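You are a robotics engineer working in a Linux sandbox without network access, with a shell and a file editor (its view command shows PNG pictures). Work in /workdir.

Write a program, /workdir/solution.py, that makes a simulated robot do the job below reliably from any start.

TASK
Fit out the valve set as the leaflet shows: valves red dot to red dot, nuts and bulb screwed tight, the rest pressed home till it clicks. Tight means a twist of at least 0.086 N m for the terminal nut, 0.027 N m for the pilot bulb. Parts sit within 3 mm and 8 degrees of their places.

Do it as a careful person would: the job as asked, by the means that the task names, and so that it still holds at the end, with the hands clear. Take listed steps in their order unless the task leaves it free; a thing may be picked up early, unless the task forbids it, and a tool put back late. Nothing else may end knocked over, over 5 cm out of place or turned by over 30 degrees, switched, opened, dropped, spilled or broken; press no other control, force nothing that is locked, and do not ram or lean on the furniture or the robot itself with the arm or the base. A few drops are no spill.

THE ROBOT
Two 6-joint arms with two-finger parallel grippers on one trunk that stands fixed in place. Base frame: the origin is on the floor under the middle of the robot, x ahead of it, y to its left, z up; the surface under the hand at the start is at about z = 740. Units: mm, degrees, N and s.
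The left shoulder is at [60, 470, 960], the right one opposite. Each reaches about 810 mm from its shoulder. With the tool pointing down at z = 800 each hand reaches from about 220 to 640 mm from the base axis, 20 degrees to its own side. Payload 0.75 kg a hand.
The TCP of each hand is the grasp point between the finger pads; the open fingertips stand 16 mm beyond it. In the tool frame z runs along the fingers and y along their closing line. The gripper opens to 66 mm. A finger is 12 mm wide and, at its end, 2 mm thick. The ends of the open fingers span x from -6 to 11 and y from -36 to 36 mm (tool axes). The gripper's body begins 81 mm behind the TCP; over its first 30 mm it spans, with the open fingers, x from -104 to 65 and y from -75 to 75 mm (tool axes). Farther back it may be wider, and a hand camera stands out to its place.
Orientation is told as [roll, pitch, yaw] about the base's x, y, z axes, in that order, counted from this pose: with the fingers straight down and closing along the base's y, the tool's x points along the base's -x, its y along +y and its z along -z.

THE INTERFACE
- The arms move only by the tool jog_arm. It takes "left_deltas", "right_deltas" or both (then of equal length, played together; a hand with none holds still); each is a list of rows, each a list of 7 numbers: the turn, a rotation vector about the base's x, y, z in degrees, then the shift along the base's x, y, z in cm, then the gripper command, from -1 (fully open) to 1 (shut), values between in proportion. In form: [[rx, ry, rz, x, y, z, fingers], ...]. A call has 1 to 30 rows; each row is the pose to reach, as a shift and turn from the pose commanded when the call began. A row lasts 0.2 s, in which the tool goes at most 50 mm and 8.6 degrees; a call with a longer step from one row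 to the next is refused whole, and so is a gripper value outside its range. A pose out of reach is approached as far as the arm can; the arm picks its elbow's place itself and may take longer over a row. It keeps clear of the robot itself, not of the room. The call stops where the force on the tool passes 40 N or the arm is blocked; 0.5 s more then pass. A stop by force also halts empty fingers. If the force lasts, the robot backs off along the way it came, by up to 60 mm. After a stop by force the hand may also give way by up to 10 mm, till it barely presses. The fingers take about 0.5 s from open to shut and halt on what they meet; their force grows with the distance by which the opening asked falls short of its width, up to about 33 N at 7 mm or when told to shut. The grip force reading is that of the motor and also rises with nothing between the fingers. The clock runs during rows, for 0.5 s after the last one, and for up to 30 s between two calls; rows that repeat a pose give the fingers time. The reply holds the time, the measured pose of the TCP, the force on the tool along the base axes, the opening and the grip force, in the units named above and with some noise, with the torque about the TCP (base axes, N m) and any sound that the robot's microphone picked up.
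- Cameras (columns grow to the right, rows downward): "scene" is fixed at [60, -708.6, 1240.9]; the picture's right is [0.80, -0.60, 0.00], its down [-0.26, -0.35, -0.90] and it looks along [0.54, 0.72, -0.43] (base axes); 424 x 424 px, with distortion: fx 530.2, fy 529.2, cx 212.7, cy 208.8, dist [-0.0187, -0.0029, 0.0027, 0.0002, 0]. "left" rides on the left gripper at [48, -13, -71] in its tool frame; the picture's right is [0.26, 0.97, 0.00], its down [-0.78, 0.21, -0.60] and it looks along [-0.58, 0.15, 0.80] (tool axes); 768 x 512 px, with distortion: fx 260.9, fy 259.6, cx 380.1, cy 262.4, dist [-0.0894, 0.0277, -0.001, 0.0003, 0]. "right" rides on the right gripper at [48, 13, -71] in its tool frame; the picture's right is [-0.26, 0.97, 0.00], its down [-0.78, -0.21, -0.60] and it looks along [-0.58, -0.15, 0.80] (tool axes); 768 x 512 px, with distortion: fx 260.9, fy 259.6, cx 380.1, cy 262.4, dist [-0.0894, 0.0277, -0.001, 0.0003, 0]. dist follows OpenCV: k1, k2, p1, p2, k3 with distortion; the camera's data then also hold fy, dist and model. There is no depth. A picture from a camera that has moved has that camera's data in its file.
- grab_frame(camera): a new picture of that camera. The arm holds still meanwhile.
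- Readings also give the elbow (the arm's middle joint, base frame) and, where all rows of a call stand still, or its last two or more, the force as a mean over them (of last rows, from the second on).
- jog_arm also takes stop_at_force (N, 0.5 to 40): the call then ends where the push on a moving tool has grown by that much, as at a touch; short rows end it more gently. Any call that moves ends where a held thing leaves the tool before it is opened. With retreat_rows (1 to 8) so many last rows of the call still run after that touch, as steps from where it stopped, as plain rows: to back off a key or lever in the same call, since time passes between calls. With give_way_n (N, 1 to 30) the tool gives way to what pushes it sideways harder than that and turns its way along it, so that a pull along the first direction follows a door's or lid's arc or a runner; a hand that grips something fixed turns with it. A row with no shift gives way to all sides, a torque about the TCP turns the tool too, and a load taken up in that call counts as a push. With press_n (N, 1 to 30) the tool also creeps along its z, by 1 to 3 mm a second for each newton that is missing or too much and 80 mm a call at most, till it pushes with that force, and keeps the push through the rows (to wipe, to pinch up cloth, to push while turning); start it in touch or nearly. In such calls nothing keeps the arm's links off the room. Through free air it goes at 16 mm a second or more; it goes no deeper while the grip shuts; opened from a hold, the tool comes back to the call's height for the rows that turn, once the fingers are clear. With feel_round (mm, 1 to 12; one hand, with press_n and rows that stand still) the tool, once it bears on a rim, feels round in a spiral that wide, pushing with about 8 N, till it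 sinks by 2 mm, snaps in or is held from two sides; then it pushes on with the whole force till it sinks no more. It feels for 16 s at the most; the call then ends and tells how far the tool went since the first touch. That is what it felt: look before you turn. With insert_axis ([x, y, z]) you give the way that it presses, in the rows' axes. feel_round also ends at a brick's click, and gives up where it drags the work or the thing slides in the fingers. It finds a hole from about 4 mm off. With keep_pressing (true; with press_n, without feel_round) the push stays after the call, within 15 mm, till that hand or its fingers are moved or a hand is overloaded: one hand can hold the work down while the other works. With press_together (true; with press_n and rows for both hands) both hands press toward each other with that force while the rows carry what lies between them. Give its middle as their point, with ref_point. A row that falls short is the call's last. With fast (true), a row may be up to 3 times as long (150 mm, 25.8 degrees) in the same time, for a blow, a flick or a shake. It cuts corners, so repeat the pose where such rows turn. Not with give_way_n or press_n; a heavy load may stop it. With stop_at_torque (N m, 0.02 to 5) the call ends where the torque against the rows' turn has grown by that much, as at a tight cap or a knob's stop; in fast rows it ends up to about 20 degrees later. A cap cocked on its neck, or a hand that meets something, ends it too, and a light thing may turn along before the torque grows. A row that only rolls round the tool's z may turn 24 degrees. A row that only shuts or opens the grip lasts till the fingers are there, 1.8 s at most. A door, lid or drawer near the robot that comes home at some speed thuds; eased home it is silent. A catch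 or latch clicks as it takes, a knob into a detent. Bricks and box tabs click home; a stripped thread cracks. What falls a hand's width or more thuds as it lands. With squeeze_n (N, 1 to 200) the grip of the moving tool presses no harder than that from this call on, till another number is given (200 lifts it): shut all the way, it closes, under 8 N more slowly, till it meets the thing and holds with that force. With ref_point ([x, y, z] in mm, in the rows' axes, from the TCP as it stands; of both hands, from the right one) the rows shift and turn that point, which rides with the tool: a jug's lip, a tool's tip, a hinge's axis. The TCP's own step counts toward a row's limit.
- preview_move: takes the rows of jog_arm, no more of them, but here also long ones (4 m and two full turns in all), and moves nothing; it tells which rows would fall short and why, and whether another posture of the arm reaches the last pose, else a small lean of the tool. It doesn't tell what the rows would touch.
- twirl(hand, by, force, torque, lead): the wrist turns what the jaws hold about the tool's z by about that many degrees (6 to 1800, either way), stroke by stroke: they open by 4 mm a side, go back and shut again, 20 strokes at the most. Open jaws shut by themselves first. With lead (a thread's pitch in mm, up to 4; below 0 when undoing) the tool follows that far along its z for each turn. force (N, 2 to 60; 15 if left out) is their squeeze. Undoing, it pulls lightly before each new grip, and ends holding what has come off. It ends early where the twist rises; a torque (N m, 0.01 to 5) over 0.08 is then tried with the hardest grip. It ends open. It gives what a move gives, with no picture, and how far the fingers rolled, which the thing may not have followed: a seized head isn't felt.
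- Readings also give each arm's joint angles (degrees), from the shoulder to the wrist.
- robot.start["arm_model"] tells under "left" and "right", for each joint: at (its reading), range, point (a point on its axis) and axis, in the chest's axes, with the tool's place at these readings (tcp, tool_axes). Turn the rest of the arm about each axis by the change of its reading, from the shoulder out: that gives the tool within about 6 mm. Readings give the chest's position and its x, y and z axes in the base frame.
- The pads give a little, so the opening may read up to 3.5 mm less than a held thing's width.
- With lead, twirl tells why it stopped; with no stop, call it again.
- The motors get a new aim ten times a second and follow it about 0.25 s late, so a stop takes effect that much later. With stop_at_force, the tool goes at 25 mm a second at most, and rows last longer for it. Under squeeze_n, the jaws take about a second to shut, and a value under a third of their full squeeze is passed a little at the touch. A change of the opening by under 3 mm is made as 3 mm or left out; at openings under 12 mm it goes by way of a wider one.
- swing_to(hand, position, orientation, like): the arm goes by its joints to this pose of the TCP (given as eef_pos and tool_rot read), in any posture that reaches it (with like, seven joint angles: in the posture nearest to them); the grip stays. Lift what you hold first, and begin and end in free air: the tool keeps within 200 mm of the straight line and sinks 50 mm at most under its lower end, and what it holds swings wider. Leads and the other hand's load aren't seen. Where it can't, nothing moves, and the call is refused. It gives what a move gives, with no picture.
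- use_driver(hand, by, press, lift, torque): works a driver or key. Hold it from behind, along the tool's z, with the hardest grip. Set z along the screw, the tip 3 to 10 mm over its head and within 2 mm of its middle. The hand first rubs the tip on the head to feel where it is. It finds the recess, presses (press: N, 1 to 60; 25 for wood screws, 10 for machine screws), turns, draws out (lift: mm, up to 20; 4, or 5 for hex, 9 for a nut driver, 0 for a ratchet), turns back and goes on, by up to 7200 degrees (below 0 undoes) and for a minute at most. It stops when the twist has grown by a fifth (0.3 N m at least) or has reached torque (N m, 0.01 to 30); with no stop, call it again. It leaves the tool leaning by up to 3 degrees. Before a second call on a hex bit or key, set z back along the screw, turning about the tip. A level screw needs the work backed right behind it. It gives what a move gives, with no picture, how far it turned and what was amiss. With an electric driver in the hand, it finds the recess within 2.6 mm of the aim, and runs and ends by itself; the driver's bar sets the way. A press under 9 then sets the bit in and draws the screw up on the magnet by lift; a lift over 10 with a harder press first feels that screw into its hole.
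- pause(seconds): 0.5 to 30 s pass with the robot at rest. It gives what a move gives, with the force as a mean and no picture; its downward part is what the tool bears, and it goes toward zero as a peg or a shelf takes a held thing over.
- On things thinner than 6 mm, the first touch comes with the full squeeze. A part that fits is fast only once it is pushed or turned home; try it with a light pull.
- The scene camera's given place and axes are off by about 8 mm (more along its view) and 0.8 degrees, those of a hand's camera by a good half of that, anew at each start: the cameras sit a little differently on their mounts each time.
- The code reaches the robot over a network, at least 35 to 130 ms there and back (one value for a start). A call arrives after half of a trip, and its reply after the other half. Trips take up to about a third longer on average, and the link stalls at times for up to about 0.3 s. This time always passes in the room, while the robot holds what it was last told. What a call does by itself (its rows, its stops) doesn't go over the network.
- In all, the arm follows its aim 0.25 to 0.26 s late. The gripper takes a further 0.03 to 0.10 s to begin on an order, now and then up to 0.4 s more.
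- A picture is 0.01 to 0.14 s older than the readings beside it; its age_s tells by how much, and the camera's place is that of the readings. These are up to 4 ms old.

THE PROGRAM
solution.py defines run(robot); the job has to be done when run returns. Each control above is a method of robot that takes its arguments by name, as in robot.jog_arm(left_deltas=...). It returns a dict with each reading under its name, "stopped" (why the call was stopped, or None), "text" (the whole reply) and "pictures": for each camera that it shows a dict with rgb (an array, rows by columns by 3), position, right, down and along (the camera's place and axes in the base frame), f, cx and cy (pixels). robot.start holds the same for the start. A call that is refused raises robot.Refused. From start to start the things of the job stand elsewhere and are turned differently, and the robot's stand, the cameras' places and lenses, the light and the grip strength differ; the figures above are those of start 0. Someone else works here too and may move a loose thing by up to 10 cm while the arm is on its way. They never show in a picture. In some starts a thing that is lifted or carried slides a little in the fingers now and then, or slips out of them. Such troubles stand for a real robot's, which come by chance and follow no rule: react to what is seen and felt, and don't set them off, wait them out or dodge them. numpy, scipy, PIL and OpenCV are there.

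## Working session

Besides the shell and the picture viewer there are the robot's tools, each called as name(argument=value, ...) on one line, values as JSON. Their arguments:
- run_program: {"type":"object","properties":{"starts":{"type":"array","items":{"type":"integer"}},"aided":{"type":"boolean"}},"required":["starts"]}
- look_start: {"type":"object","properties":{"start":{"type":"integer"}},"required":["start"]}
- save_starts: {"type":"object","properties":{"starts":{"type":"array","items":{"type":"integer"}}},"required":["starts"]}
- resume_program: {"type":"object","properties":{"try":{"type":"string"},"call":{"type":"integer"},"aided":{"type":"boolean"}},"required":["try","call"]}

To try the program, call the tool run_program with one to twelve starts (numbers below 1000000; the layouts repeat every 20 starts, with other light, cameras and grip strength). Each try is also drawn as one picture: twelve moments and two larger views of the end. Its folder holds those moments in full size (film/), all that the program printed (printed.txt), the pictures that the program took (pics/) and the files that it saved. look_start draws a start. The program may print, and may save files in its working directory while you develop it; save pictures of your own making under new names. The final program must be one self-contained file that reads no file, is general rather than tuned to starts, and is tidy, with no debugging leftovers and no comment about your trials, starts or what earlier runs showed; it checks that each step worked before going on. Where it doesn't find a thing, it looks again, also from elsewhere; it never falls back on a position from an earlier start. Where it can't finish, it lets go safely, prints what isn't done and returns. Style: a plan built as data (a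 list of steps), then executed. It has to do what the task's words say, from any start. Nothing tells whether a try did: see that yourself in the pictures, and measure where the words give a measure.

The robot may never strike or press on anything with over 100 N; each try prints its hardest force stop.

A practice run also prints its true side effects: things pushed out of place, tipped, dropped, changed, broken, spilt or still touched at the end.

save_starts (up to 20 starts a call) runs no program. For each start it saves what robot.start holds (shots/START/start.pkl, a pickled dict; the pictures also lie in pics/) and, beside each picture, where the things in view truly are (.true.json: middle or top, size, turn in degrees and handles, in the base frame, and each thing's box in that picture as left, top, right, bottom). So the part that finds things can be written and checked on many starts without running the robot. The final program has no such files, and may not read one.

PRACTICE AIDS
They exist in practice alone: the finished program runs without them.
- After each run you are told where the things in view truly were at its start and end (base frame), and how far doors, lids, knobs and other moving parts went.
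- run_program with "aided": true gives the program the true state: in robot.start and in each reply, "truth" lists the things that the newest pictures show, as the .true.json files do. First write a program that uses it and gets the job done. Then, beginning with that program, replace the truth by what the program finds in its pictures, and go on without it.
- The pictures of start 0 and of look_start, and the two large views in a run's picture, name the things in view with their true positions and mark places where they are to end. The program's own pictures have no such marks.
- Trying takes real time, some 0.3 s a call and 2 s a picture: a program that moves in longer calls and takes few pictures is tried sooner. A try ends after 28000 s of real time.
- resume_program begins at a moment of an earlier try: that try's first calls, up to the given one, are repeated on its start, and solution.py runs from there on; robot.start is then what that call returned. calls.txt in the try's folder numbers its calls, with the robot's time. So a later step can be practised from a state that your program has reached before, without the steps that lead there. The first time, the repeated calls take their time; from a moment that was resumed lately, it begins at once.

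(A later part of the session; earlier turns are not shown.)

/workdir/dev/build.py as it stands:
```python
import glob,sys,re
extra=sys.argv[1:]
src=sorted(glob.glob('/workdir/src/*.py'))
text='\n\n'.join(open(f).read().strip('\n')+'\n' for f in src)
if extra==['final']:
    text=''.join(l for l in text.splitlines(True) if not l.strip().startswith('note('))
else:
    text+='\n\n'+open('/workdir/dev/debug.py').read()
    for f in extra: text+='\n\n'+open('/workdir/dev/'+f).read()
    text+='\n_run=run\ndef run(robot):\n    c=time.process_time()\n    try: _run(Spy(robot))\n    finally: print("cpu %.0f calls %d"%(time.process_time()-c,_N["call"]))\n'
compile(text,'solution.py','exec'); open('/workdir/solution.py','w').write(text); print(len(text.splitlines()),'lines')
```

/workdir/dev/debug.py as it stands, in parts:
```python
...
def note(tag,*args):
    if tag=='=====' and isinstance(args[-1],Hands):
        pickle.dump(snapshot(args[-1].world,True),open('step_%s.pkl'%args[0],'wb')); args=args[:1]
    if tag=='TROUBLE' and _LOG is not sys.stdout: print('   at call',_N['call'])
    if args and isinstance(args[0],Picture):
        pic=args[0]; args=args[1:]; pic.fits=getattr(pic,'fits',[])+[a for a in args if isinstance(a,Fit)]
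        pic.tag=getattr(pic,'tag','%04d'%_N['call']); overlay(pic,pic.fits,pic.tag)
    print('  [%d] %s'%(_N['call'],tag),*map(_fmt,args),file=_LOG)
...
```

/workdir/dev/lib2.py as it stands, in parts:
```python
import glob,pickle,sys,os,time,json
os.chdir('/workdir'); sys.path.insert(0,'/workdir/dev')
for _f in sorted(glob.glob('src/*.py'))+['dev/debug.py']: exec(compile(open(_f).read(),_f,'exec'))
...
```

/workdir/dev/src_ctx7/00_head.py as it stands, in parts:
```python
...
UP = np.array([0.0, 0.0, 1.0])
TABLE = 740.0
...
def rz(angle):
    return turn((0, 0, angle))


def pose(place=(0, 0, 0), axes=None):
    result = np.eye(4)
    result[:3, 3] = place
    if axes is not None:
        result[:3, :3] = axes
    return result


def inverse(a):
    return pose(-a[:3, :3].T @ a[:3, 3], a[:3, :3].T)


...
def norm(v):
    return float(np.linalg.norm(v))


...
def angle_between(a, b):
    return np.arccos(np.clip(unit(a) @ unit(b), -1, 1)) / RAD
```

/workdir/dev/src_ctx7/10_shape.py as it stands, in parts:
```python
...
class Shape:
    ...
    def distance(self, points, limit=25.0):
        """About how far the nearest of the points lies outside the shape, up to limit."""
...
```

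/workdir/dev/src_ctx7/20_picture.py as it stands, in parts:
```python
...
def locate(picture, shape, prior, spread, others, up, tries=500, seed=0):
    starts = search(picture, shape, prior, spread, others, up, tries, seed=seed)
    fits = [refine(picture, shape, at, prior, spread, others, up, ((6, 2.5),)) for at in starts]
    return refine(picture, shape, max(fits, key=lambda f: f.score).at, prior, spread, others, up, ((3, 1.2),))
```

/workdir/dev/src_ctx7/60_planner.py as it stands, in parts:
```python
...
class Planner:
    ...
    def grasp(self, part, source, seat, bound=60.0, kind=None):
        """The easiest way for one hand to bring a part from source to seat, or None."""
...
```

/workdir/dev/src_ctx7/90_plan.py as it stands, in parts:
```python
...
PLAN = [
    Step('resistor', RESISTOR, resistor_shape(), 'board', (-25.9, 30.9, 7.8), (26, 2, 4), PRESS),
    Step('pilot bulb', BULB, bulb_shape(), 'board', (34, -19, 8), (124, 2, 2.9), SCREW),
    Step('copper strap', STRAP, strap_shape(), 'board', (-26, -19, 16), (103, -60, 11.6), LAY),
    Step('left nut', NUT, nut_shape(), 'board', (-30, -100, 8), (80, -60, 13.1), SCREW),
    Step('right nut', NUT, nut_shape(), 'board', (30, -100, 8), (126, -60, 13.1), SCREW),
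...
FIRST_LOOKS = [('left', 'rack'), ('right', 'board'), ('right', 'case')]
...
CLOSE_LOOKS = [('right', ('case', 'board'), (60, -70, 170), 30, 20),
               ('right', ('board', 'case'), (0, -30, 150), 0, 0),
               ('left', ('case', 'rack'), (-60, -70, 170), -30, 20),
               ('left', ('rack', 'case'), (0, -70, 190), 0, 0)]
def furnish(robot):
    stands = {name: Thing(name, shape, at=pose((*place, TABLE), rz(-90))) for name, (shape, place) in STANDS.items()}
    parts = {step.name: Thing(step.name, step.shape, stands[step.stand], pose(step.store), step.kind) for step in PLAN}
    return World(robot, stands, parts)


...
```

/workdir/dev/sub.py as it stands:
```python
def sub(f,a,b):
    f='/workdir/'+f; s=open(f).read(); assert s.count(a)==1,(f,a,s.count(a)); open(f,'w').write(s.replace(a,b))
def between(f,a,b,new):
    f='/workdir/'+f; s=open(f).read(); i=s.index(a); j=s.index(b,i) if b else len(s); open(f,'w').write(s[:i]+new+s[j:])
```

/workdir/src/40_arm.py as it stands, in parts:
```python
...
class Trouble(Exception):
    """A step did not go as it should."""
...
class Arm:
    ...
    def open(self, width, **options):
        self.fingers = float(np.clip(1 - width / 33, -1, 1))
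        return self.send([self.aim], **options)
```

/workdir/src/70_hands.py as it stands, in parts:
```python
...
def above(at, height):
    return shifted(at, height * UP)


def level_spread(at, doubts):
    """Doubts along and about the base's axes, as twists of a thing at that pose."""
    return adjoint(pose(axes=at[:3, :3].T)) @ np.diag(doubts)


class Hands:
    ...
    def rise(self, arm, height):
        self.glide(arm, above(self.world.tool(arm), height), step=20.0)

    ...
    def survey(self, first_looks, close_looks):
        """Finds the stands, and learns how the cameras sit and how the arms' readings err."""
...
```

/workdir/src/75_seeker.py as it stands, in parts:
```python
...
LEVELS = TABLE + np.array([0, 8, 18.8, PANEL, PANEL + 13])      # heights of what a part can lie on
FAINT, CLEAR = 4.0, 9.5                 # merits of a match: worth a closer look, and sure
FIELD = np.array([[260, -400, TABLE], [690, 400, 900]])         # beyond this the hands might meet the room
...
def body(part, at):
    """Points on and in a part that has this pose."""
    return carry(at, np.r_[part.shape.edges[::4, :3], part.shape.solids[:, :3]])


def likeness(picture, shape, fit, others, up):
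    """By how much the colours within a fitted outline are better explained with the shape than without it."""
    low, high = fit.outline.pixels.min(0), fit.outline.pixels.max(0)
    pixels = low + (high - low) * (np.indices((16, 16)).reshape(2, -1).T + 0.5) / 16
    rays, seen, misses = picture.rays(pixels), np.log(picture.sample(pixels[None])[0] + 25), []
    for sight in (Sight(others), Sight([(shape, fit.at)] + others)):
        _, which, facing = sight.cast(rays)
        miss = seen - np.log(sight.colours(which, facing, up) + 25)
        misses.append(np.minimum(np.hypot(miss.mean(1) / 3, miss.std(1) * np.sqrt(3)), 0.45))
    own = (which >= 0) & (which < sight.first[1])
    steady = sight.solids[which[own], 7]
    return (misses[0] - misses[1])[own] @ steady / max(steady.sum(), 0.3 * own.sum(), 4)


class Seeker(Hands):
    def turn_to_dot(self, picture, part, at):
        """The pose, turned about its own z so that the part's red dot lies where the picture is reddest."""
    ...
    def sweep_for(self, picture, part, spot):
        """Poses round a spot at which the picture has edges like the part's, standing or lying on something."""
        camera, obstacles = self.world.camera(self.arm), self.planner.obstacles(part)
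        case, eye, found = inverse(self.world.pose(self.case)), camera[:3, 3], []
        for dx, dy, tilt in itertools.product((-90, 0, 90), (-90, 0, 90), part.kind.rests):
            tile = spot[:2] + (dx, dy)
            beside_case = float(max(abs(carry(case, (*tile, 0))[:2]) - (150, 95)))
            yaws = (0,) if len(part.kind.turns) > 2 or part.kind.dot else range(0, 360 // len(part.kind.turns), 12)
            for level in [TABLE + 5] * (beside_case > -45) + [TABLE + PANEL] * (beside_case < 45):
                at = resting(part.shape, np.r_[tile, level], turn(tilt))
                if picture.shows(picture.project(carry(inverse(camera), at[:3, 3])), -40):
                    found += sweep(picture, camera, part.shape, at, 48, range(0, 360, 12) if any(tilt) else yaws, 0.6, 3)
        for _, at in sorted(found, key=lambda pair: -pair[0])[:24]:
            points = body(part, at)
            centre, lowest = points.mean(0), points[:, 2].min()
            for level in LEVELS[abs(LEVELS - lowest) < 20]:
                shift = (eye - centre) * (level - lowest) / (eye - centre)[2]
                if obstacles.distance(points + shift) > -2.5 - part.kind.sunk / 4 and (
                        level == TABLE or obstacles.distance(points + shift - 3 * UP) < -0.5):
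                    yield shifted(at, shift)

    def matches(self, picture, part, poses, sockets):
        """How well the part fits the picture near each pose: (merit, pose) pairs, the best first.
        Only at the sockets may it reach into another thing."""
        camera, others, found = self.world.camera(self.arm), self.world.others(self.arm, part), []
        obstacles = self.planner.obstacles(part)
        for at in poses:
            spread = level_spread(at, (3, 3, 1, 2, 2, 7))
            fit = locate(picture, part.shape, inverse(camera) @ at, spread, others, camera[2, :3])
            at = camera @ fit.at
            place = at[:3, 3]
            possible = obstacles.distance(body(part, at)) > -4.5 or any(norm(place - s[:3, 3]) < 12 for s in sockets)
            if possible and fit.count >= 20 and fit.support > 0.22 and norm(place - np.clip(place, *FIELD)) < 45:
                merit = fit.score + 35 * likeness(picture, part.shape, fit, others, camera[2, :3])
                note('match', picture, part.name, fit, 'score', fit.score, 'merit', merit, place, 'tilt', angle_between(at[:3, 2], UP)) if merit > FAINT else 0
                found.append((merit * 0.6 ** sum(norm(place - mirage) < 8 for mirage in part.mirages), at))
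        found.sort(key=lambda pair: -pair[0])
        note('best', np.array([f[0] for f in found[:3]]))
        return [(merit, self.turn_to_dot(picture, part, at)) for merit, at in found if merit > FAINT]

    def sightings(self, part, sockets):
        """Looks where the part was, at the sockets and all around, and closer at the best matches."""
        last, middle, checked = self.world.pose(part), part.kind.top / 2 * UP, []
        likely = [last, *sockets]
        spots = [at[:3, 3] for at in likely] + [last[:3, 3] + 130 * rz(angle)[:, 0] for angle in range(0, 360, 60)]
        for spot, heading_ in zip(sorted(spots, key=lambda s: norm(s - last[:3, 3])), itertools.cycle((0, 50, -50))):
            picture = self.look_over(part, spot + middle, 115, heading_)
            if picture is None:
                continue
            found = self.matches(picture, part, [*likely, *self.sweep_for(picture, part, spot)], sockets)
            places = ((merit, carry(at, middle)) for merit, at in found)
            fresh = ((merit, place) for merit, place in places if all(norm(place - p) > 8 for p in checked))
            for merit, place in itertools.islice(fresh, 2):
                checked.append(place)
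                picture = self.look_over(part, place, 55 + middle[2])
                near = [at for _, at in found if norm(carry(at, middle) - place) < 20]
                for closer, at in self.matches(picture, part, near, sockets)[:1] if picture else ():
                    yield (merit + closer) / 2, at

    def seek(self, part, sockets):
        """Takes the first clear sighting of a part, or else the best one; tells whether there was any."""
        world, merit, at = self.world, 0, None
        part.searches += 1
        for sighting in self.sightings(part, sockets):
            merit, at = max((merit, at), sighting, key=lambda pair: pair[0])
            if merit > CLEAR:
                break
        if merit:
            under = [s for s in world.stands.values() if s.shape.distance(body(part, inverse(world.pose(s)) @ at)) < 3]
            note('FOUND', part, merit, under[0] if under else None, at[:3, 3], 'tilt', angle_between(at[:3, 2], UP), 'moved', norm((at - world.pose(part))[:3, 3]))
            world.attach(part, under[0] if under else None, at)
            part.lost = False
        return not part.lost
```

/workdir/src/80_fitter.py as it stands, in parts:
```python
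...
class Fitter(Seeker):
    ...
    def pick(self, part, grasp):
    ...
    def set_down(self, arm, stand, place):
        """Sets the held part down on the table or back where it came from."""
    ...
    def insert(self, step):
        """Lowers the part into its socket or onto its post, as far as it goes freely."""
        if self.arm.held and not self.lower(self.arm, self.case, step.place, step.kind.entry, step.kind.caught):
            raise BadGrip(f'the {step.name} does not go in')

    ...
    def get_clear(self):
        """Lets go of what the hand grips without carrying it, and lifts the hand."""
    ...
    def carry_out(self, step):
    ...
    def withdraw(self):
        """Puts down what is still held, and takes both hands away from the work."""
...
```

View /workdir/v.png

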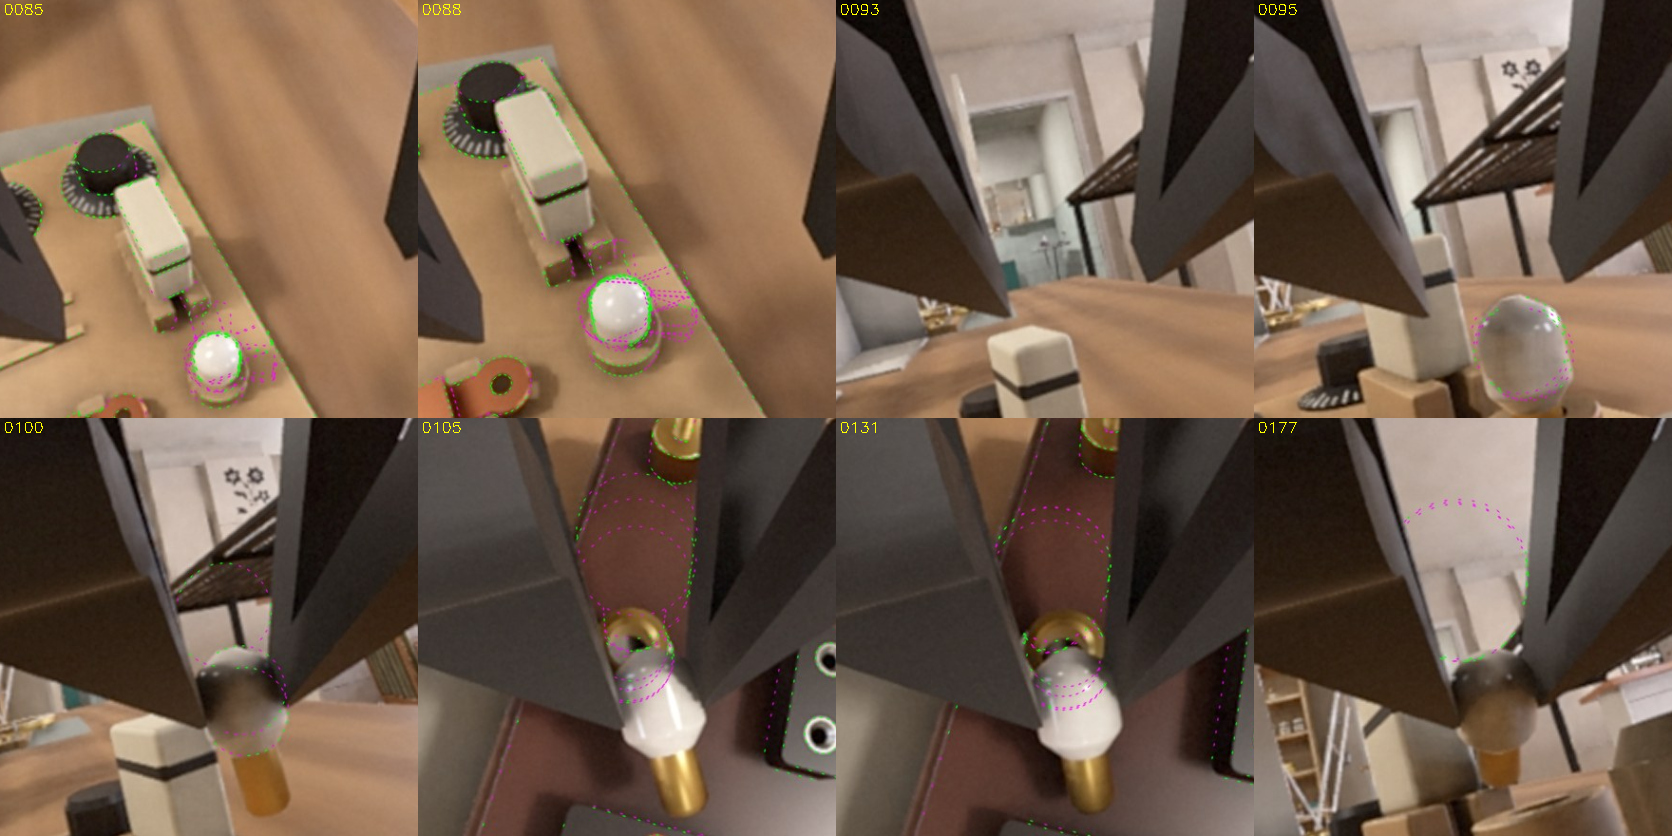

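```bash
cd /workdir; sed -n '/\[243\] DROPPED/,/\[275\]/p' runs/021_start318/log.txt | grep -E "^  \[|heard" | grep -v -E "glide|track|FOOT" | cut -c1-150 | head -40; echo;  sed -n '/\[78\] DROPPED/,/\[104\]/p' runs/021_start311/log.txt | grep -E "^  \[|heard" | grep -v -E "glide|track|FOOT|match" | cut -c1-150 | head -20; grep -h FOUND runs/021_start3*/log.txt | cut -c1-110 | awk '{print $3,$4,$5,$(NF-2),$NF}' | sort | tr '\n' ';'
```

```text
  [243] DROPPED left knob 0.00
  [243] TROUBLE dropped on purpose
  [249] match left knob sup 0.55 n 35 score 7.32 merit 8.91 [ 503.58 -255.36  741.21] tilt 1.41
  [249] match left knob sup 0.51 n 46 score 9.03 merit 9.52 [ 501.01 -254.47  748.14] tilt 1.35
  [249] match left knob sup 0.57 n 35 score 7.72 merit 9.34 [ 503.67 -255.4   741.21] tilt 1.69
  [249] match left knob sup 0.52 n 47 score 9.34 merit 9.83 [ 501.18 -254.41  747.7 ] tilt 1.39
  [249] match left knob sup 0.44 n 27 score 5.95 merit 14.07 [ 521.96 -116.48  802.69] tilt 89.48
  [249] match left knob sup 0.58 n 46 score 15.11 merit 20.82 [ 509.22 -118.69  802.2 ] tilt 92.50
  [249] match left knob sup 0.38 n 30 score 3.77 merit 12.10 [ 522.75 -116.13  803.06] tilt 93.93
  [249] match left knob sup 0.33 n 60 score 5.19 merit 7.99 [ 514.8  -128.64  815.19] tilt 90.98
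  [249] match left knob sup 0.44 n 40 score 6.22 merit 6.50 [ 492.09 -254.44  758.12] tilt 92.18
  [249] match left knob sup 0.41 n 37 score 4.78 merit 4.97 [ 493.92 -249.16  758.07] tilt 92.79
  [249] match left knob sup 0.37 n 84 score 6.98 merit 5.17 [ 500.95 -137.66  791.08] tilt 2.47
  [249] best [20.82 14.07 12.1 ]
  [252] match left knob sup 0.42 n 51 score 5.88 merit 5.81 [ 514.58 -134.95  813.19] tilt 92.89
  [252] best [5.81]
  [252] FOUND left knob 13.32 case [ 514.58 -134.95  813.19] tilt 92.89 moved 140.09
  [252] STATE [134.72  70.38  19.61] tilt [-32.83 -46.87] yaw 57.22
  [252] grasp right 4.66 40.00 0
  [257] part left knob sup 0.27 n 64 score 2.12 [ 0.07 -0.6   1.92  2.63  0.07  0.13]
  [257] part left knob sup 0.28 n 63 score 3.43 [ 0.03  0.    2.01  7.54 -0.2   0.37]
  [257] part left knob sup 0.39 n 47 score 5.80 [ 7.96 -2.52 -1.02 -1.33 -1.89 -0.07]
  [259] part left knob sup 0.26 n 46 score 2.17 [ 0.05 -1.1  -0.86  0.64  0.05  0.01]
  [259] part left knob sup 0.28 n 48 score 3.09 [-0.14 -1.79 -0.57 -7.84 -0.15 -0.14]
  [259] part left knob sup 0.67 n 34 score 8.43 [ 10.38  -4.92  -1.79 -19.04 -25.14   0.99]
  [262] closed 15.00
  [262] TROUBLE the fingers did not close on the left knob
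  [269] match left knob sup 0.63 n 20 score 6.90 merit 7.98 [ 521.56 -133.23  794.04] tilt 65.33
  [269] match left knob sup 0.58 n 47 score 12.06 merit 11.57 [ 501.39 -254.7   747.99] tilt 0.84
  [269] match left knob sup 0.50 n 23 score 6.40 merit 7.21 [ 514.58 -130.17  792.09] tilt 2.06
  [269] match left knob sup 0.40 n 46 score 7.07 merit 6.58 [ 506.75 -129.21  805.43] tilt 2.34
  [269] match left knob sup 0.67 n 39 score 12.78 merit 13.52 [ 504.51 -260.45  740.43] tilt 2.26
  [269] match left knob sup 0.58 n 48 score 12.12 merit 11.67 [ 501.56 -254.93  747.65] tilt 0.86
  [269] match left knob sup 0.50 n 29 score 7.28 merit 7.46 [ 505.   -129.03  801.83] tilt 89.99
  [269] match left knob sup 0.44 n 49 score 7.77 merit 7.02 [ 496.08 -246.33  758.08] tilt 88.58
  [269] match left knob sup 0.45 n 50 score 8.07 merit 7.20 [ 497.93 -245.67  758.03] tilt 90.79
  [269] match left knob sup 0.61 n 37 score 12.74 merit 9.39 [ 499.69 -128.19  792.62] tilt 2.01
  [269] match left knob sup 0.44 n 48 score 7.73 merit 6.97 [ 495.04 -247.07  758.26] tilt 90.66
  [269] best [13.52 11.67 11.57]
  [272] match left knob sup 0.52 n 74 score 8.88 merit 10.22 [ 504.39 -255.35  742.41] tilt 2.81

  [78] DROPPED pilot bulb 0.00
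  [78] TROUBLE dropped on purpose
  [84] best [12.09 11.56 10.55]
  [87] best [11.18 10.79 10.21]
  [87] FOUND pilot bulb 11.63 board [ 461.67 -318.84  763.96] tilt 95.62 moved 33.23
  [87] STATE [ 171.39 -126.28  -30.87] tilt [ -9.85 -56.16] yaw 81.49
  [87] grasp right 9.71 -40.00 90
  [92] part pilot bulb sup 0.27 n 44 score 1.01 [ 0.24 -0.3  -3.06 -2.09 -0.21 -0.2 ]
  [92] part pilot bulb sup 0.44 n 34 score 2.85 [ -0.1   -3.01 -13.47 -15.03  -0.39  -1.48]
  [92] part pilot bulb sup 0.45 n 29 score 4.98 [ -2.04   2.43   2.6    6.4  -19.21   0.16]
  [92] TROUBLE the pilot bulb does not stand as it did
  [97] best [10.53 10.23  9.47]
  [100] best [12.59  8.46  7.8 ]
  [100] FOUND pilot bulb 11.56 board [ 458.14 -319.64  767.19] tilt 88.49 moved 17.41
  [100] STATE [ 171.78 -129.43  -27.67] tilt [-13.66 -55.62] yaw -104.85
  [100] grasp right 4.79 -28.00 90
blue valve 27.11 3.39 4.81;blue valve 27.49 3.86 9.73;blue valve 31.34 3.07 7.30;blue valve 31.74 0.29 9.06;condenser 19.33 board 5.20 11.72;condenser 24.04 board 2.79 9.88;condenser 27.95 board 4.22 14.31;condenser 28.21 board 3.15 10.67;copper strap 31.43 3.72 17.89;copper strap 31.47 2.34 16.36;copper strap 32.39 2.70 16.02;copper strap 33.12 2.84 16.57;green coil 19.84 0.29 11.37;green coil 22.48 0.34 10.19;green coil 25.13 1.89 13.01;green coil 25.97 0.41 11.24;left knob 12.71 1.03 135.10;left knob 13.32 92.89 140.09;left knob 16.28 0.69 7.58;left knob 17.02 1.06 8.09;left knob 18.46 0.66 8.64;left nut 20.64 0.53 6.98;left nut 21.45 0.46 7.32;left nut 22.18 0.11 6.75;left nut 22.25 1.19 7.31;left wheel 33.46 0.51 8.32;left wheel 36.14 0.25 8.67;left wheel 39.46 0.24 8.08;left wheel 40.34 0.32 8.07;pilot bulb 10.11 90.74 33.68;pilot bulb 11.33 87.39 33.49;pilot bulb 11.56 88.49 17.41;pilot bulb 11.63 95.62 33.23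;pilot bulb 14.55 0.70 7.56;resistor 18.86 board 3.74 6.15;resistor 20.29 board 4.01 0.55;resistor 20.30 board 0.06 7.87;resistor 20.55 board 4.96 2.33;resistor 20.66 board 3.73 0.67;resistor 20.82 board 3.81 1.73;resistor 21.10 board 4.84 0.42;resistor 21.90 board 2.30 8.41;resistor 22.42 board 0.03 7.47;third valve 17.27 0.42 8.96;third valve 17.35 0.29 8.34;third valve 18.04 0.62 7.36;third valve 20.72 0.24 8.16;yellow coil 14.84 0.64 10.21;yellow coil 16.25 1.17 11.48;yellow coil 16.42 1.39 13.36;yellow coil 21.01 1.63 10.69;
```

```bash
cd /workdir; cat > /tmp/e.py <<'E'
import sys; sys.path.insert(0,'/workdir/dev')
from sub import *
f='src/75_seeker.py'
sub(f,'''def likeness(''','''def can_rest(points, obstacles, give):
    """Whether a body is clear of other things, within give, and stands on the table or on one of them."""
    if obstacles.distance(points) < -give:
        return False
    if points[:, 2].min() < TABLE + 4:
        return obstacles.distance(np.array([[*points.mean(0)[:2], TABLE + 4]])) > -2
    return obstacles.distance(points - 4 * UP) < -0.5


def likeness(''')
sub(f,'''                if obstacles.distance(points + shift) > -2.5 - part.kind.sunk / 4 and (
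                        level == TABLE or obstacles.distance(points + shift - 3 * UP) < -0.5):
''','''                if can_rest(points + shift, obstacles, 2.5 + part.kind.sunk / 4):
''')
between(f,'    def matches(','    def sightings(','''    def matches(self, picture, part, poses, sockets):
        """How likely it is that the part is near each of these poses: (merit, pose) pairs, the best first."""
        camera, others, found = self.world.camera(self.arm), self.world.others(self.arm, part), []
        obstacles = self.planner.obstacles(part)
        for at in poses:
            spread = level_spread(at, (3, 3, 1, 2, 2, 7))
            fit = locate(picture, part.shape, inverse(camera) @ at, spread, others, camera[2, :3])
            at = camera @ fit.at
            place, upright = at[:3, 3], at[2, 2] > 0.8
            astray = [norm(place - likely[:3, 3]) for likely in (self.world.pose(part), *sockets)]
            socketed = upright and min(astray[1:]) < 12
            if (fit.count >= 20 and fit.support > 0.22 and norm(place - np.clip(place, *FIELD)) < 45
                    and (socketed or can_rest(body(part, at), obstacles, 4.5))):
                odds = (1.2 if socketed else 1 if upright else 0.6) / (1 + (min(astray) / 250) ** 2)
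                odds *= 0.6 ** sum(norm(place - mirage) < 8 for mirage in part.mirages)
                found.append((odds * (fit.score + 35 * likeness(picture, part.shape, fit, others, camera[2, :3])), at))
                note('match', picture, part.name, fit, 'score', fit.score, 'merit', found[-1][0], place, 'tilt', angle_between(at[:3, 2], UP)) if found[-1][0] > FAINT else 0
        found.sort(key=lambda pair: -pair[0])
        note('best', np.array([f[0] for f in found[:3]]))
        return [(merit, self.turn_to_dot(picture, part, at)) for merit, at in found if merit > FAINT]

''')
sub(f,'yield (merit + closer) / 2, at','yield np.sqrt(merit * closer), at')
sub(f,'FAINT, CLEAR = 4.0, 9.5  ','FAINT, CLEAR = 3.5, 9.5  ')
sub(f,'''        if merit:
''','''        if merit:
            sunk = LEVELS[:2] - body(part, at)[:, 2].min()
            at = above(at, max([0, *sunk[sunk < 4]]))
''')
E
python /tmp/e.py
python dev/ov.py 021_start311 0087 0092 0106 0111 cols=4 s=1.9 crop=270,140,220,220 2>&1 | tail -1;  for s in 311 318 319; do sed -n '/===== pilot/,/===== copper/p' runs/021_start$s/log.txt | grep -E "FOUND|held|missed|closed|part " | cut -c1-130 | tail -8; echo; done
```

```text
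TypeError: 'NoneType' object is not subscriptable
  [112] part pilot bulb sup 0.47 n 21 score 2.57 [ 1.41 -0.12  1.99  1.04  2.37  0.05]
  [112] part pilot bulb sup 0.54 n 18 score 5.33 [ 1.04 -0.48 -1.42  1.8   3.7   0.07]
  [112] part pilot bulb sup 0.39 n 33 score 3.61 [ 4.68 -2.21  6.62  3.67 11.26  0.29]
  [112] held 1 depth -1.99 change [-1.89  0.45 -1.1   0.29  2.57  0.09]
  [117] part pilot bulb sup 0.55 n 22 score 7.28 [-0.15 -0.33 -1.28  0.23 -0.32 -0.11]
  [117] held 0 depth -0.67 change [ 0.12 -0.31  0.04 -0.37 -0.16 -0.06]
  [119] part pilot bulb sup 0.58 n 22 score 8.07 [ 0.03 -0.12 -0.69  0.21  0.09 -0.02]
  [119] held 0 depth -0.01 change [-0.1  -0.05 -0.01 -0.13  0.19 -0.04]

  [118] part pilot bulb sup 0.72 n 33 score 13.40 [-0.08  0.18  0.17 -0.03  0.   -0.01]
  [120] closed 15.00
  [122] part pilot bulb sup 0.52 n 34 score 10.05 [ 0.39  0.01  0.48  1.07  2.27 -0.01]
  [122] held 0 depth -0.83 change [ 0.79 -0.12  0.21  0.46 -2.47 -0.02]
  [124] part pilot bulb sup 0.71 n 34 score 17.13 [-0.34  0.33 -1.06 -0.2   0.21 -0.  ]
  [124] held 0 depth 0.27 change [ 0.13 -0.11  0.08 -0.24 -0.15  0.01]
  [126] part pilot bulb sup 0.66 n 34 score 15.67 [-0.27  0.07 -0.06  0.12  0.72 -0.  ]
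  [126] held 0 depth 0.34 change [-0.   -0.01  0.   -0.06 -0.73  0.  ]

  [111] part pilot bulb sup 0.41 n 20 score 0.04 [-1.04 -0.08 -1.06  0.92 -4.34  0.01]
  [111] part pilot bulb sup 0.32 n 22 score 1.88 [-3.17 -1.1  -2.93 -0.22 -0.26 -0.01]
  [111] part pilot bulb sup 0.33 n 22 score 1.91 [-8.55 -2.61 -3.47 -3.09 12.38 -0.13]
  [111] held 1 depth 0.63 change [ 1.86  0.34  1.62  0.16 -4.43  0.12]
  [116] part pilot bulb sup 0.60 n 23 score 9.03 [ 0.23  0.26  0.16  0.7  -0.34  0.01]
  [116] held 0 depth 0.43 change [-0.07 -0.03 -0.05 -0.47 -0.51 -0.36]
  [118] part pilot bulb sup 0.59 n 23 score 8.70 [-0.41 -0.04 -0.77  0.35  0.41 -0.01]
  [118] held 0 depth 1.22 change [ 0.11  0.03  0.11 -0.36  0.31 -0.26]
```

```bash
cd /workdir; python dev/ov.py 021_start311 87r 100r 112r 119r cols=4 s=1.7 crop=270,160,240,240; cp v.png /tmp/a.png; n=$(sed -n '/===== pilot/,/===== copper/p' runs/021_start319/log.txt | grep FOUND | head -1 | sed -E 's/ *\[([0-9]+)\].*/\1/'); python dev/ov.py 021_start319 ${n}r 106r 111r 118r cols=4 s=1.7 crop=270,160,240,240; python -c "
import cv2,numpy as np
cv2.imwrite('/workdir/v.png',np.vstack([cv2.imread('/tmp/a.png'),cv2.imread('/workdir/v.png')]))"
```

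```text
(no output)
```

View /workdir/v.png

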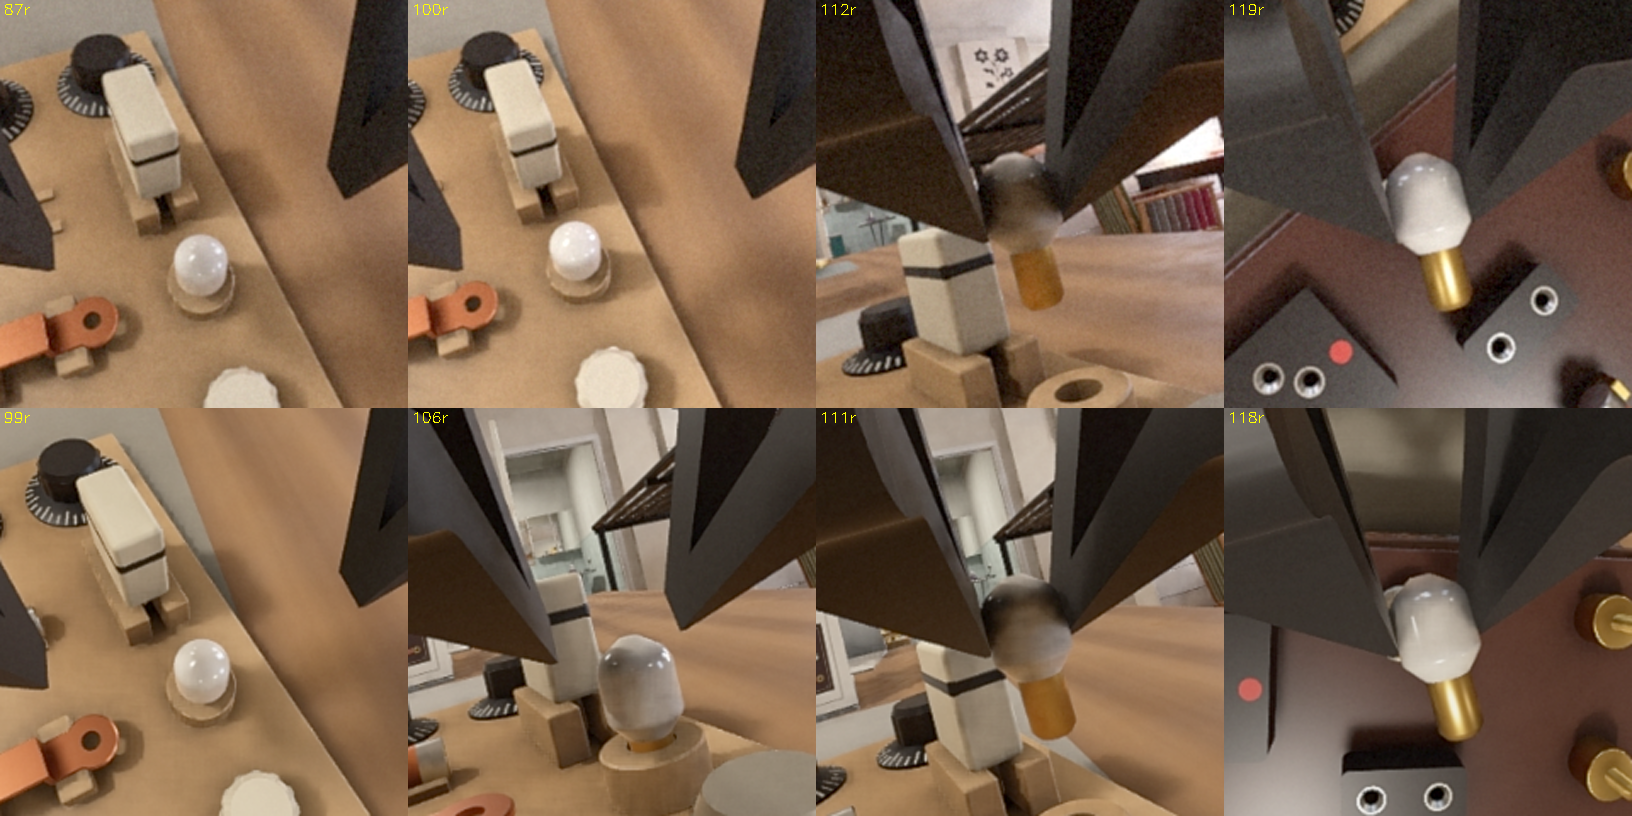

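```bash
cd /workdir; cat > dev/x_drop.py <<'E'
def run(robot):
    F=Fitter(furnish(robot),PLAN); F.survey(FIRST_LOOKS,CLOSE_LOOKS); W=F.world
    rng=np.random.default_rng(int(abs(robot.start['left_eef_pos'][0])*10))
    dropped={'right nut','right knob','left wheel'}; rise=F.rise
    def bad_rise(arm,height):
        if height==28 and arm.held and arm.held.name not in dropped:
            dropped.add(arm.held.name); rise(arm,20); p=arm.held
            arm.held=None; arm.open(p.kind.width+4); rise(arm,8); arm.open(0); note('DROPPED',p,arm.width)
            raise Trouble('dropped on purpose')
        rise(arm,height)
    F.rise=bad_rise
    for st in PLAN:
        if st.name not in ('resistor','pilot bulb','left knob','right nut','right knob','left wheel'): continue
        if 'screw' in st.actions: st=replace(st,actions=('fetch','insert','lay'))
        note('=====',st.name,F)
        try:
            if st.name in ('right nut','right knob','left wheel'):
                p=W.parts[st.name]; keep=p.parent,p.at; src=W.pose(p); ob=F.planner.obstacles(p)
                ring=np.array([(38*np.cos(a),38*np.sin(a),4) for a in np.arange(12)*np.pi/6]+[(0,0,4)])
                for _ in range(500):
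                    to=src[:3,3]+rz(rng.uniform(0,360))[:,0]*rng.uniform(30,100); to[2]=TABLE
                    if ob.distance(to+ring)>1 and abs(to[1])<420 and to[0]<680: break
                else: to=None
                g=to is not None and F.planner.grasp(p,src,pose(to))
                if g:
                    F.pick(p,g); F.set_down(g.arm,None,pose(to)); print('   moved',st.name,'to',W.pose(p)[:3,3].round(),'by %.0f'%norm(to-src[:3,3])); p.parent,p.at=keep; p.lost=False
            F.carry_out(st)
        except Trouble as t:
            print('FAILED',st.name,t); F.get_clear()
            if F.arm.held: break
    F.withdraw()
E
python dev/build.py x_drop.py
```

```text
2152 lines
```

run_program(starts=[304,311,318,319])

```text
start 304: the program ran to its end; ended at 420 s after 376 calls; force stops 0; side effects: none; picture: runs/022_start304/film.png
truly, at the start (base frame, mm): valve set case middle [483.0, -5.0, 777.0], turned -97.0 degrees; copper strap middle [559.0, -269.0, 760.0], turned -78.0 degrees; silvered valve middle [527.0, 233.0, 791.0], turned -74.0 degrees; silvered valve middle [650.0, 269.0, 791.0], turned -74.0 degrees; silvered valve middle [466.0, 215.0, 791.0], turned -74.0 degrees; blue valve middle [589.0, 251.0, 791.0], turned -74.0 degrees; red coil middle [614.0, 318.0, 787.0], turned -74.0 degrees; green coil middle [470.0, 277.0, 787.0], turned -74.0 degrees; yellow coil middle [542.0, 298.0, 787.0], turned -74.0 degrees; plug-in condenser middle [620.0, -315.0, 773.0], turned -78.0 degrees; resistor cartridge middle [608.0, -259.0, 754.0], turned -78.0 degrees; tuning wheel middle [670.0, -241.0, 758.0], turned -78.0 degrees; tuning wheel middle [682.0, -300.0, 758.0], turned -78.0 degrees; small knob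 middle [519.0, -273.0, 756.0], turned -78.0 degrees; small knob middle [532.0, -332.0, 756.0], turned -78.0 degrees; terminal nut middle [479.0, -281.0, 753.0], turned -78.0 degrees
truly, at the end (base frame, mm): valve set case middle [482.0, -5.0, 777.0], turned -97.0 degrees; copper strap middle [557.0, -270.0, 760.0], turned -78.0 degrees; silvered valve middle [527.0, 233.0, 791.0], turned -74.0 degrees; silvered valve middle [650.0, 269.0, 791.0], turned -74.0 degrees; silvered valve middle [466.0, 215.0, 791.0], turned -74.0 degrees; blue valve middle [589.0, 251.0, 791.0], turned -74.0 degrees; red coil middle [614.0, 318.0, 787.0], turned -74.0 degrees; green coil middle [470.0, 277.0, 787.0], turned -74.0 degrees; yellow coil middle [542.0, 298.0, 787.0], turned -74.0 degrees; plug-in condenser middle [618.0, -316.0, 773.0], turned -78.0 degrees; resistor cartridge middle [481.0, -29.0, 803.0], turned -97.0 degrees; tuning wheel middle [439.0, 116.0, 804.0], turned -37.0 degrees; tuning wheel middle [680.0, -301.0, 758.0], turned -78.0 degrees; small knob middle [423.0, 6.0, 803.0], turned -40.0 degrees; small knob middle [419.0, -31.0, 803.0], turned -7.0 degrees; terminal nut middle [477.0, -282.0, 753.0], turned -78.0 degrees
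resistor: dropped on purpose
   at call 29
pilot bulb: dropped on purpose
   at call 92
   moved right nut to [ 401. -324.  740.] by 92
right nut: the right nut is not where it was
   at call 155
left knob: dropped on purpose
   at call 197
   moved right knob to [ 549. -404.  740.] by 74
right knob: the right knob is not where it was
   at call 260
   moved left wheel to [ 600. -175.  740.] by 98
left wheel: the left wheel is not where it was
   at call 322
cpu 48 calls 375

start 311: the program ran to its end; ended at 436 s after 378 calls; force stops 0; side effects: none; picture: runs/022_start311/film.png
truly, at the start (base frame, mm): valve set case middle [559.0, -8.0, 777.0], turned -84.0 degrees; copper strap middle [433.0, -254.0, 760.0], turned -83.0 degrees; silvered valve middle [464.0, 242.0, 791.0], turned -72.0 degrees; silvered valve middle [586.0, 282.0, 791.0], turned -72.0 degrees; silvered valve middle [404.0, 222.0, 791.0], turned -72.0 degrees; blue valve middle [525.0, 262.0, 791.0], turned -72.0 degrees; red coil middle [548.0, 330.0, 787.0], turned -72.0 degrees; green coil middle [405.0, 284.0, 787.0], turned -72.0 degrees; yellow coil middle [477.0, 307.0, 787.0], turned -72.0 degrees; plug-in condenser middle [490.0, -305.0, 773.0], turned -83.0 degrees; resistor cartridge middle [482.0, -247.0, 754.0], turned -83.0 degrees; tuning wheel middle [545.0, -235.0, 758.0], turned -83.0 degrees; tuning wheel middle [553.0, -295.0, 758.0], turned -83.0 degrees; small knob middle [393.0, -255.0, 756.0], turned -83.0 degrees; small knob middle [400.0, -315.0, 756.0], turned -83.0 degrees; terminal nut middle [352.0, -260.0, 753.0], turned -83.0 degrees
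truly, at the end (base frame, mm): valve set case middle [559.0, -8.0, 777.0], turned -84.0 degrees; copper strap middle [432.0, -254.0, 760.0], turned -83.0 degrees; silvered valve middle [464.0, 242.0, 791.0], turned -72.0 degrees; silvered valve middle [586.0, 282.0, 791.0], turned -72.0 degrees; silvered valve middle [404.0, 222.0, 791.0], turned -72.0 degrees; blue valve middle [525.0, 262.0, 791.0], turned -72.0 degrees; red coil middle [548.0, 330.0, 787.0], turned -72.0 degrees; green coil middle [405.0, 284.0, 787.0], turned -72.0 degrees; yellow coil middle [477.0, 307.0, 787.0], turned -72.0 degrees; plug-in condenser middle [489.0, -305.0, 773.0], turned -83.0 degrees; resistor cartridge middle [563.0, -34.0, 802.0], turned -84.0 degrees; tuning wheel middle [489.0, 100.0, 804.0], turned -99.0 degrees; tuning wheel middle [552.0, -295.0, 758.0], turned -83.0 degrees; small knob middle [498.0, -10.0, 803.0], turned -3.0 degrees; small knob middle [502.0, -48.0, 803.0], turned 21.0 degrees; terminal nut middle [351.0, -261.0, 753.0], turned -83.0 degrees
resistor: dropped on purpose
   at call 29
pilot bulb: dropped on purpose
   at call 95
   moved right nut to [ 259. -324.  740.] by 96
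right nut: the right nut is not where it was
   at call 169
left knob: dropped on purpose
   at call 211
   moved right knob to [ 371. -415.  740.] by 100
right knob: the right knob is not where it was
   at call 273
   moved left wheel to [ 613. -226.  740.] by 72
left wheel: the left wheel is not where it was
   at call 334
cpu 52 calls 378

start 318: the program ran to its end; ended at 344 s after 323 calls; force stops 0; side effects: none; picture: runs/022_start318/film.png
truly, at the start (base frame, mm): valve set case middle [492.0, -3.0, 777.0], turned -85.0 degrees; copper strap middle [543.0, -251.0, 760.0], turned -83.0 degrees; silvered valve middle [473.0, 222.0, 791.0], turned -86.0 degrees; silvered valve middle [601.0, 232.0, 791.0], turned -86.0 degrees; silvered valve middle [409.0, 217.0, 791.0], turned -86.0 degrees; blue valve middle [537.0, 227.0, 791.0], turned -86.0 degrees; red coil middle [575.0, 288.0, 787.0], turned -86.0 degrees; green coil middle [426.0, 276.0, 787.0], turned -86.0 degrees; yellow coil middle [500.0, 282.0, 787.0], turned -86.0 degrees; plug-in condenser middle [599.0, -303.0, 773.0], turned -83.0 degrees; resistor cartridge middle [592.0, -245.0, 754.0], turned -83.0 degrees; tuning wheel middle [655.0, -234.0, 758.0], turned -83.0 degrees; tuning wheel middle [662.0, -293.0, 758.0], turned -83.0 degrees; small knob middle [502.0, -252.0, 756.0], turned -83.0 degrees; small knob middle [510.0, -312.0, 756.0], turned -83.0 degrees; terminal nut middle [462.0, -257.0, 753.0], turned -83.0 degrees
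truly, at the end (base frame, mm): valve set case middle [492.0, -3.0, 777.0], turned -85.0 degrees; copper strap middle [542.0, -251.0, 760.0], turned -83.0 degrees; silvered valve middle [473.0, 222.0, 791.0], turned -86.0 degrees; silvered valve middle [601.0, 232.0, 791.0], turned -86.0 degrees; silvered valve middle [409.0, 217.0, 791.0], turned -86.0 degrees; blue valve middle [537.0, 227.0, 791.0], turned -86.0 degrees; red coil middle [575.0, 288.0, 787.0], turned -86.0 degrees; green coil middle [426.0, 276.0, 787.0], turned -86.0 degrees; yellow coil middle [500.0, 282.0, 787.0], turned -86.0 degrees; plug-in condenser middle [599.0, -303.0, 773.0], turned -83.0 degrees; resistor cartridge middle [496.0, -28.0, 802.0], turned -85.0 degrees; tuning wheel middle [425.0, 107.0, 804.0], turned -39.0 degrees; tuning wheel middle [662.0, -294.0, 758.0], turned -83.0 degrees; small knob middle [432.0, -4.0, 803.0], turned -49.0 degrees; small knob middle [435.0, -42.0, 803.0], turned -40.0 degrees; terminal nut middle [484.0, -277.0, 753.0], turned -83.0 degrees
resistor: dropped on purpose
   at call 29
pilot bulb: dropped on purpose
   at call 79
FAILED right nut the left nut is not where it was
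left knob: dropped on purpose
   at call 146
   moved right knob to [ 480. -401.  740.] by 92
right knob: the right knob is not where it was
   at call 216
   moved left wheel to [ 648. -159.  740.] by 77
left wheel: the left wheel is not where it was
   at call 278
cpu 45 calls 323

start 319: the program ran to its end; ended at 408 s after 374 calls; force stops 0; side effects: none; picture: runs/022_start319/film.png
truly, at the start (base frame, mm): valve set case middle [489.0, 5.0, 777.0], turned -88.0 degrees; copper strap middle [472.0, -248.0, 760.0], turned -77.0 degrees; silvered valve middle [493.0, 260.0, 791.0], turned -92.0 degrees; silvered valve middle [621.0, 256.0, 791.0], turned -92.0 degrees; silvered valve middle [429.0, 262.0, 791.0], turned -92.0 degrees; blue valve middle [557.0, 258.0, 791.0], turned -92.0 degrees; red coil middle [602.0, 315.0, 787.0], turned -92.0 degrees; green coil middle [452.0, 319.0, 787.0], turned -92.0 degrees; yellow coil middle [527.0, 317.0, 787.0], turned -92.0 degrees; plug-in condenser middle [533.0, -293.0, 773.0], turned -77.0 degrees; resistor cartridge middle [520.0, -237.0, 754.0], turned -77.0 degrees; tuning wheel middle [582.0, -219.0, 758.0], turned -77.0 degrees; tuning wheel middle [595.0, -277.0, 758.0], turned -77.0 degrees; small knob middle [432.0, -252.0, 756.0], turned -77.0 degrees; small knob middle [445.0, -311.0, 756.0], turned -77.0 degrees; terminal nut middle [392.0, -261.0, 753.0], turned -77.0 degrees
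truly, at the end (base frame, mm): valve set case middle [489.0, 5.0, 777.0], turned -88.0 degrees; copper strap middle [470.0, -248.0, 760.0], turned -77.0 degrees; silvered valve middle [493.0, 260.0, 791.0], turned -92.0 degrees; silvered valve middle [621.0, 256.0, 791.0], turned -92.0 degrees; silvered valve middle [429.0, 262.0, 791.0], turned -92.0 degrees; blue valve middle [557.0, 258.0, 791.0], turned -92.0 degrees; red coil middle [602.0, 315.0, 787.0], turned -92.0 degrees; green coil middle [452.0, 319.0, 787.0], turned -92.0 degrees; yellow coil middle [527.0, 317.0, 787.0], turned -92.0 degrees; plug-in condenser middle [532.0, -294.0, 773.0], turned -77.0 degrees; resistor cartridge middle [492.0, -21.0, 803.0], turned -88.0 degrees; tuning wheel middle [426.0, 118.0, 804.0], turned -27.0 degrees; tuning wheel middle [594.0, -278.0, 758.0], turned -77.0 degrees; small knob middle [429.0, 7.0, 803.0], turned -43.0 degrees; small knob middle [430.0, -31.0, 803.0], turned -57.0 degrees; terminal nut middle [390.0, -262.0, 753.0], turned -77.0 degrees
resistor: dropped on purpose
   at call 28
pilot bulb: dropped on purpose
   at call 76
   moved right nut to [ 331. -351.  740.] by 83
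right nut: the right nut is not where it was
   at call 162
left knob: dropped on purpose
   at call 204
   moved right knob to [ 473. -380.  740.] by 76
right knob: the right knob is not where it was
   at call 267
   moved left wheel to [ 660. -231.  740.] by 79
left wheel: the left wheel is not where it was
   at call 329
cpu 57 calls 374
```

```bash
cd /workdir; grep -h FOUND runs/022_start3*/log.txt | grep -E "bulb|knob|resis" | cut -c1-110; python dev/build.py
```

```text
  [38] FOUND resistor 27.77 board [ 609.61 -258.11  748.35] tilt 1.31 moved 8.64
  [107] FOUND pilot bulb 10.94 None [ 587.88 -425.9   748.02] tilt 86.56 moved 100.81
  [206] FOUND left knob 19.45 board [ 521.06 -274.97  748.13] tilt 0.71 moved 8.23
  [268] FOUND right knob 17.28 None [ 549.77 -403.95  740.11] tilt 0.63 moved 74.05
  [38] FOUND resistor 28.16 board [ 479.21 -252.13  748.87] tilt 2.66 moved 9.36
  [122] FOUND pilot bulb 24.63 board [ 436.24 -318.44  748.05] tilt 1.16 moved 8.54
  [220] FOUND left knob 22.57 board [ 388.45 -259.66  748.14] tilt 0.77 moved 8.46
  [281] FOUND right knob 16.60 None [ 370.83 -414.63  740.09] tilt 0.51 moved 100.08
  [38] FOUND resistor 24.17 board [ 593.79 -249.37  749.43] tilt 4.17 moved 10.36
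  [106] FOUND pilot bulb 10.43 board [ 551.51 -313.3   748.06] tilt 0.90 moved 8.46
  [161] FOUND left knob 15.43 board [ 503.77 -254.29  748.19] tilt 0.65 moved 9.05
  [224] FOUND right knob 13.10 None [ 480.53 -401.26  740.05] tilt 0.31 moved 92.82
  [37] FOUND resistor 27.20 board [ 522.27 -235.25  749.1 ] tilt 4.43 moved 9.20
  [115] FOUND pilot bulb 10.97 board [ 485.75 -305.16  754.83] tilt 7.62 moved 15.33
  [213] FOUND left knob 20.43 board [ 433.64 -250.84  748.15] tilt 0.83 moved 8.53
  [275] FOUND right knob 17.91 None [ 474.21 -380.22  740.04] tilt 0.21 moved 75.41
2119 lines
```

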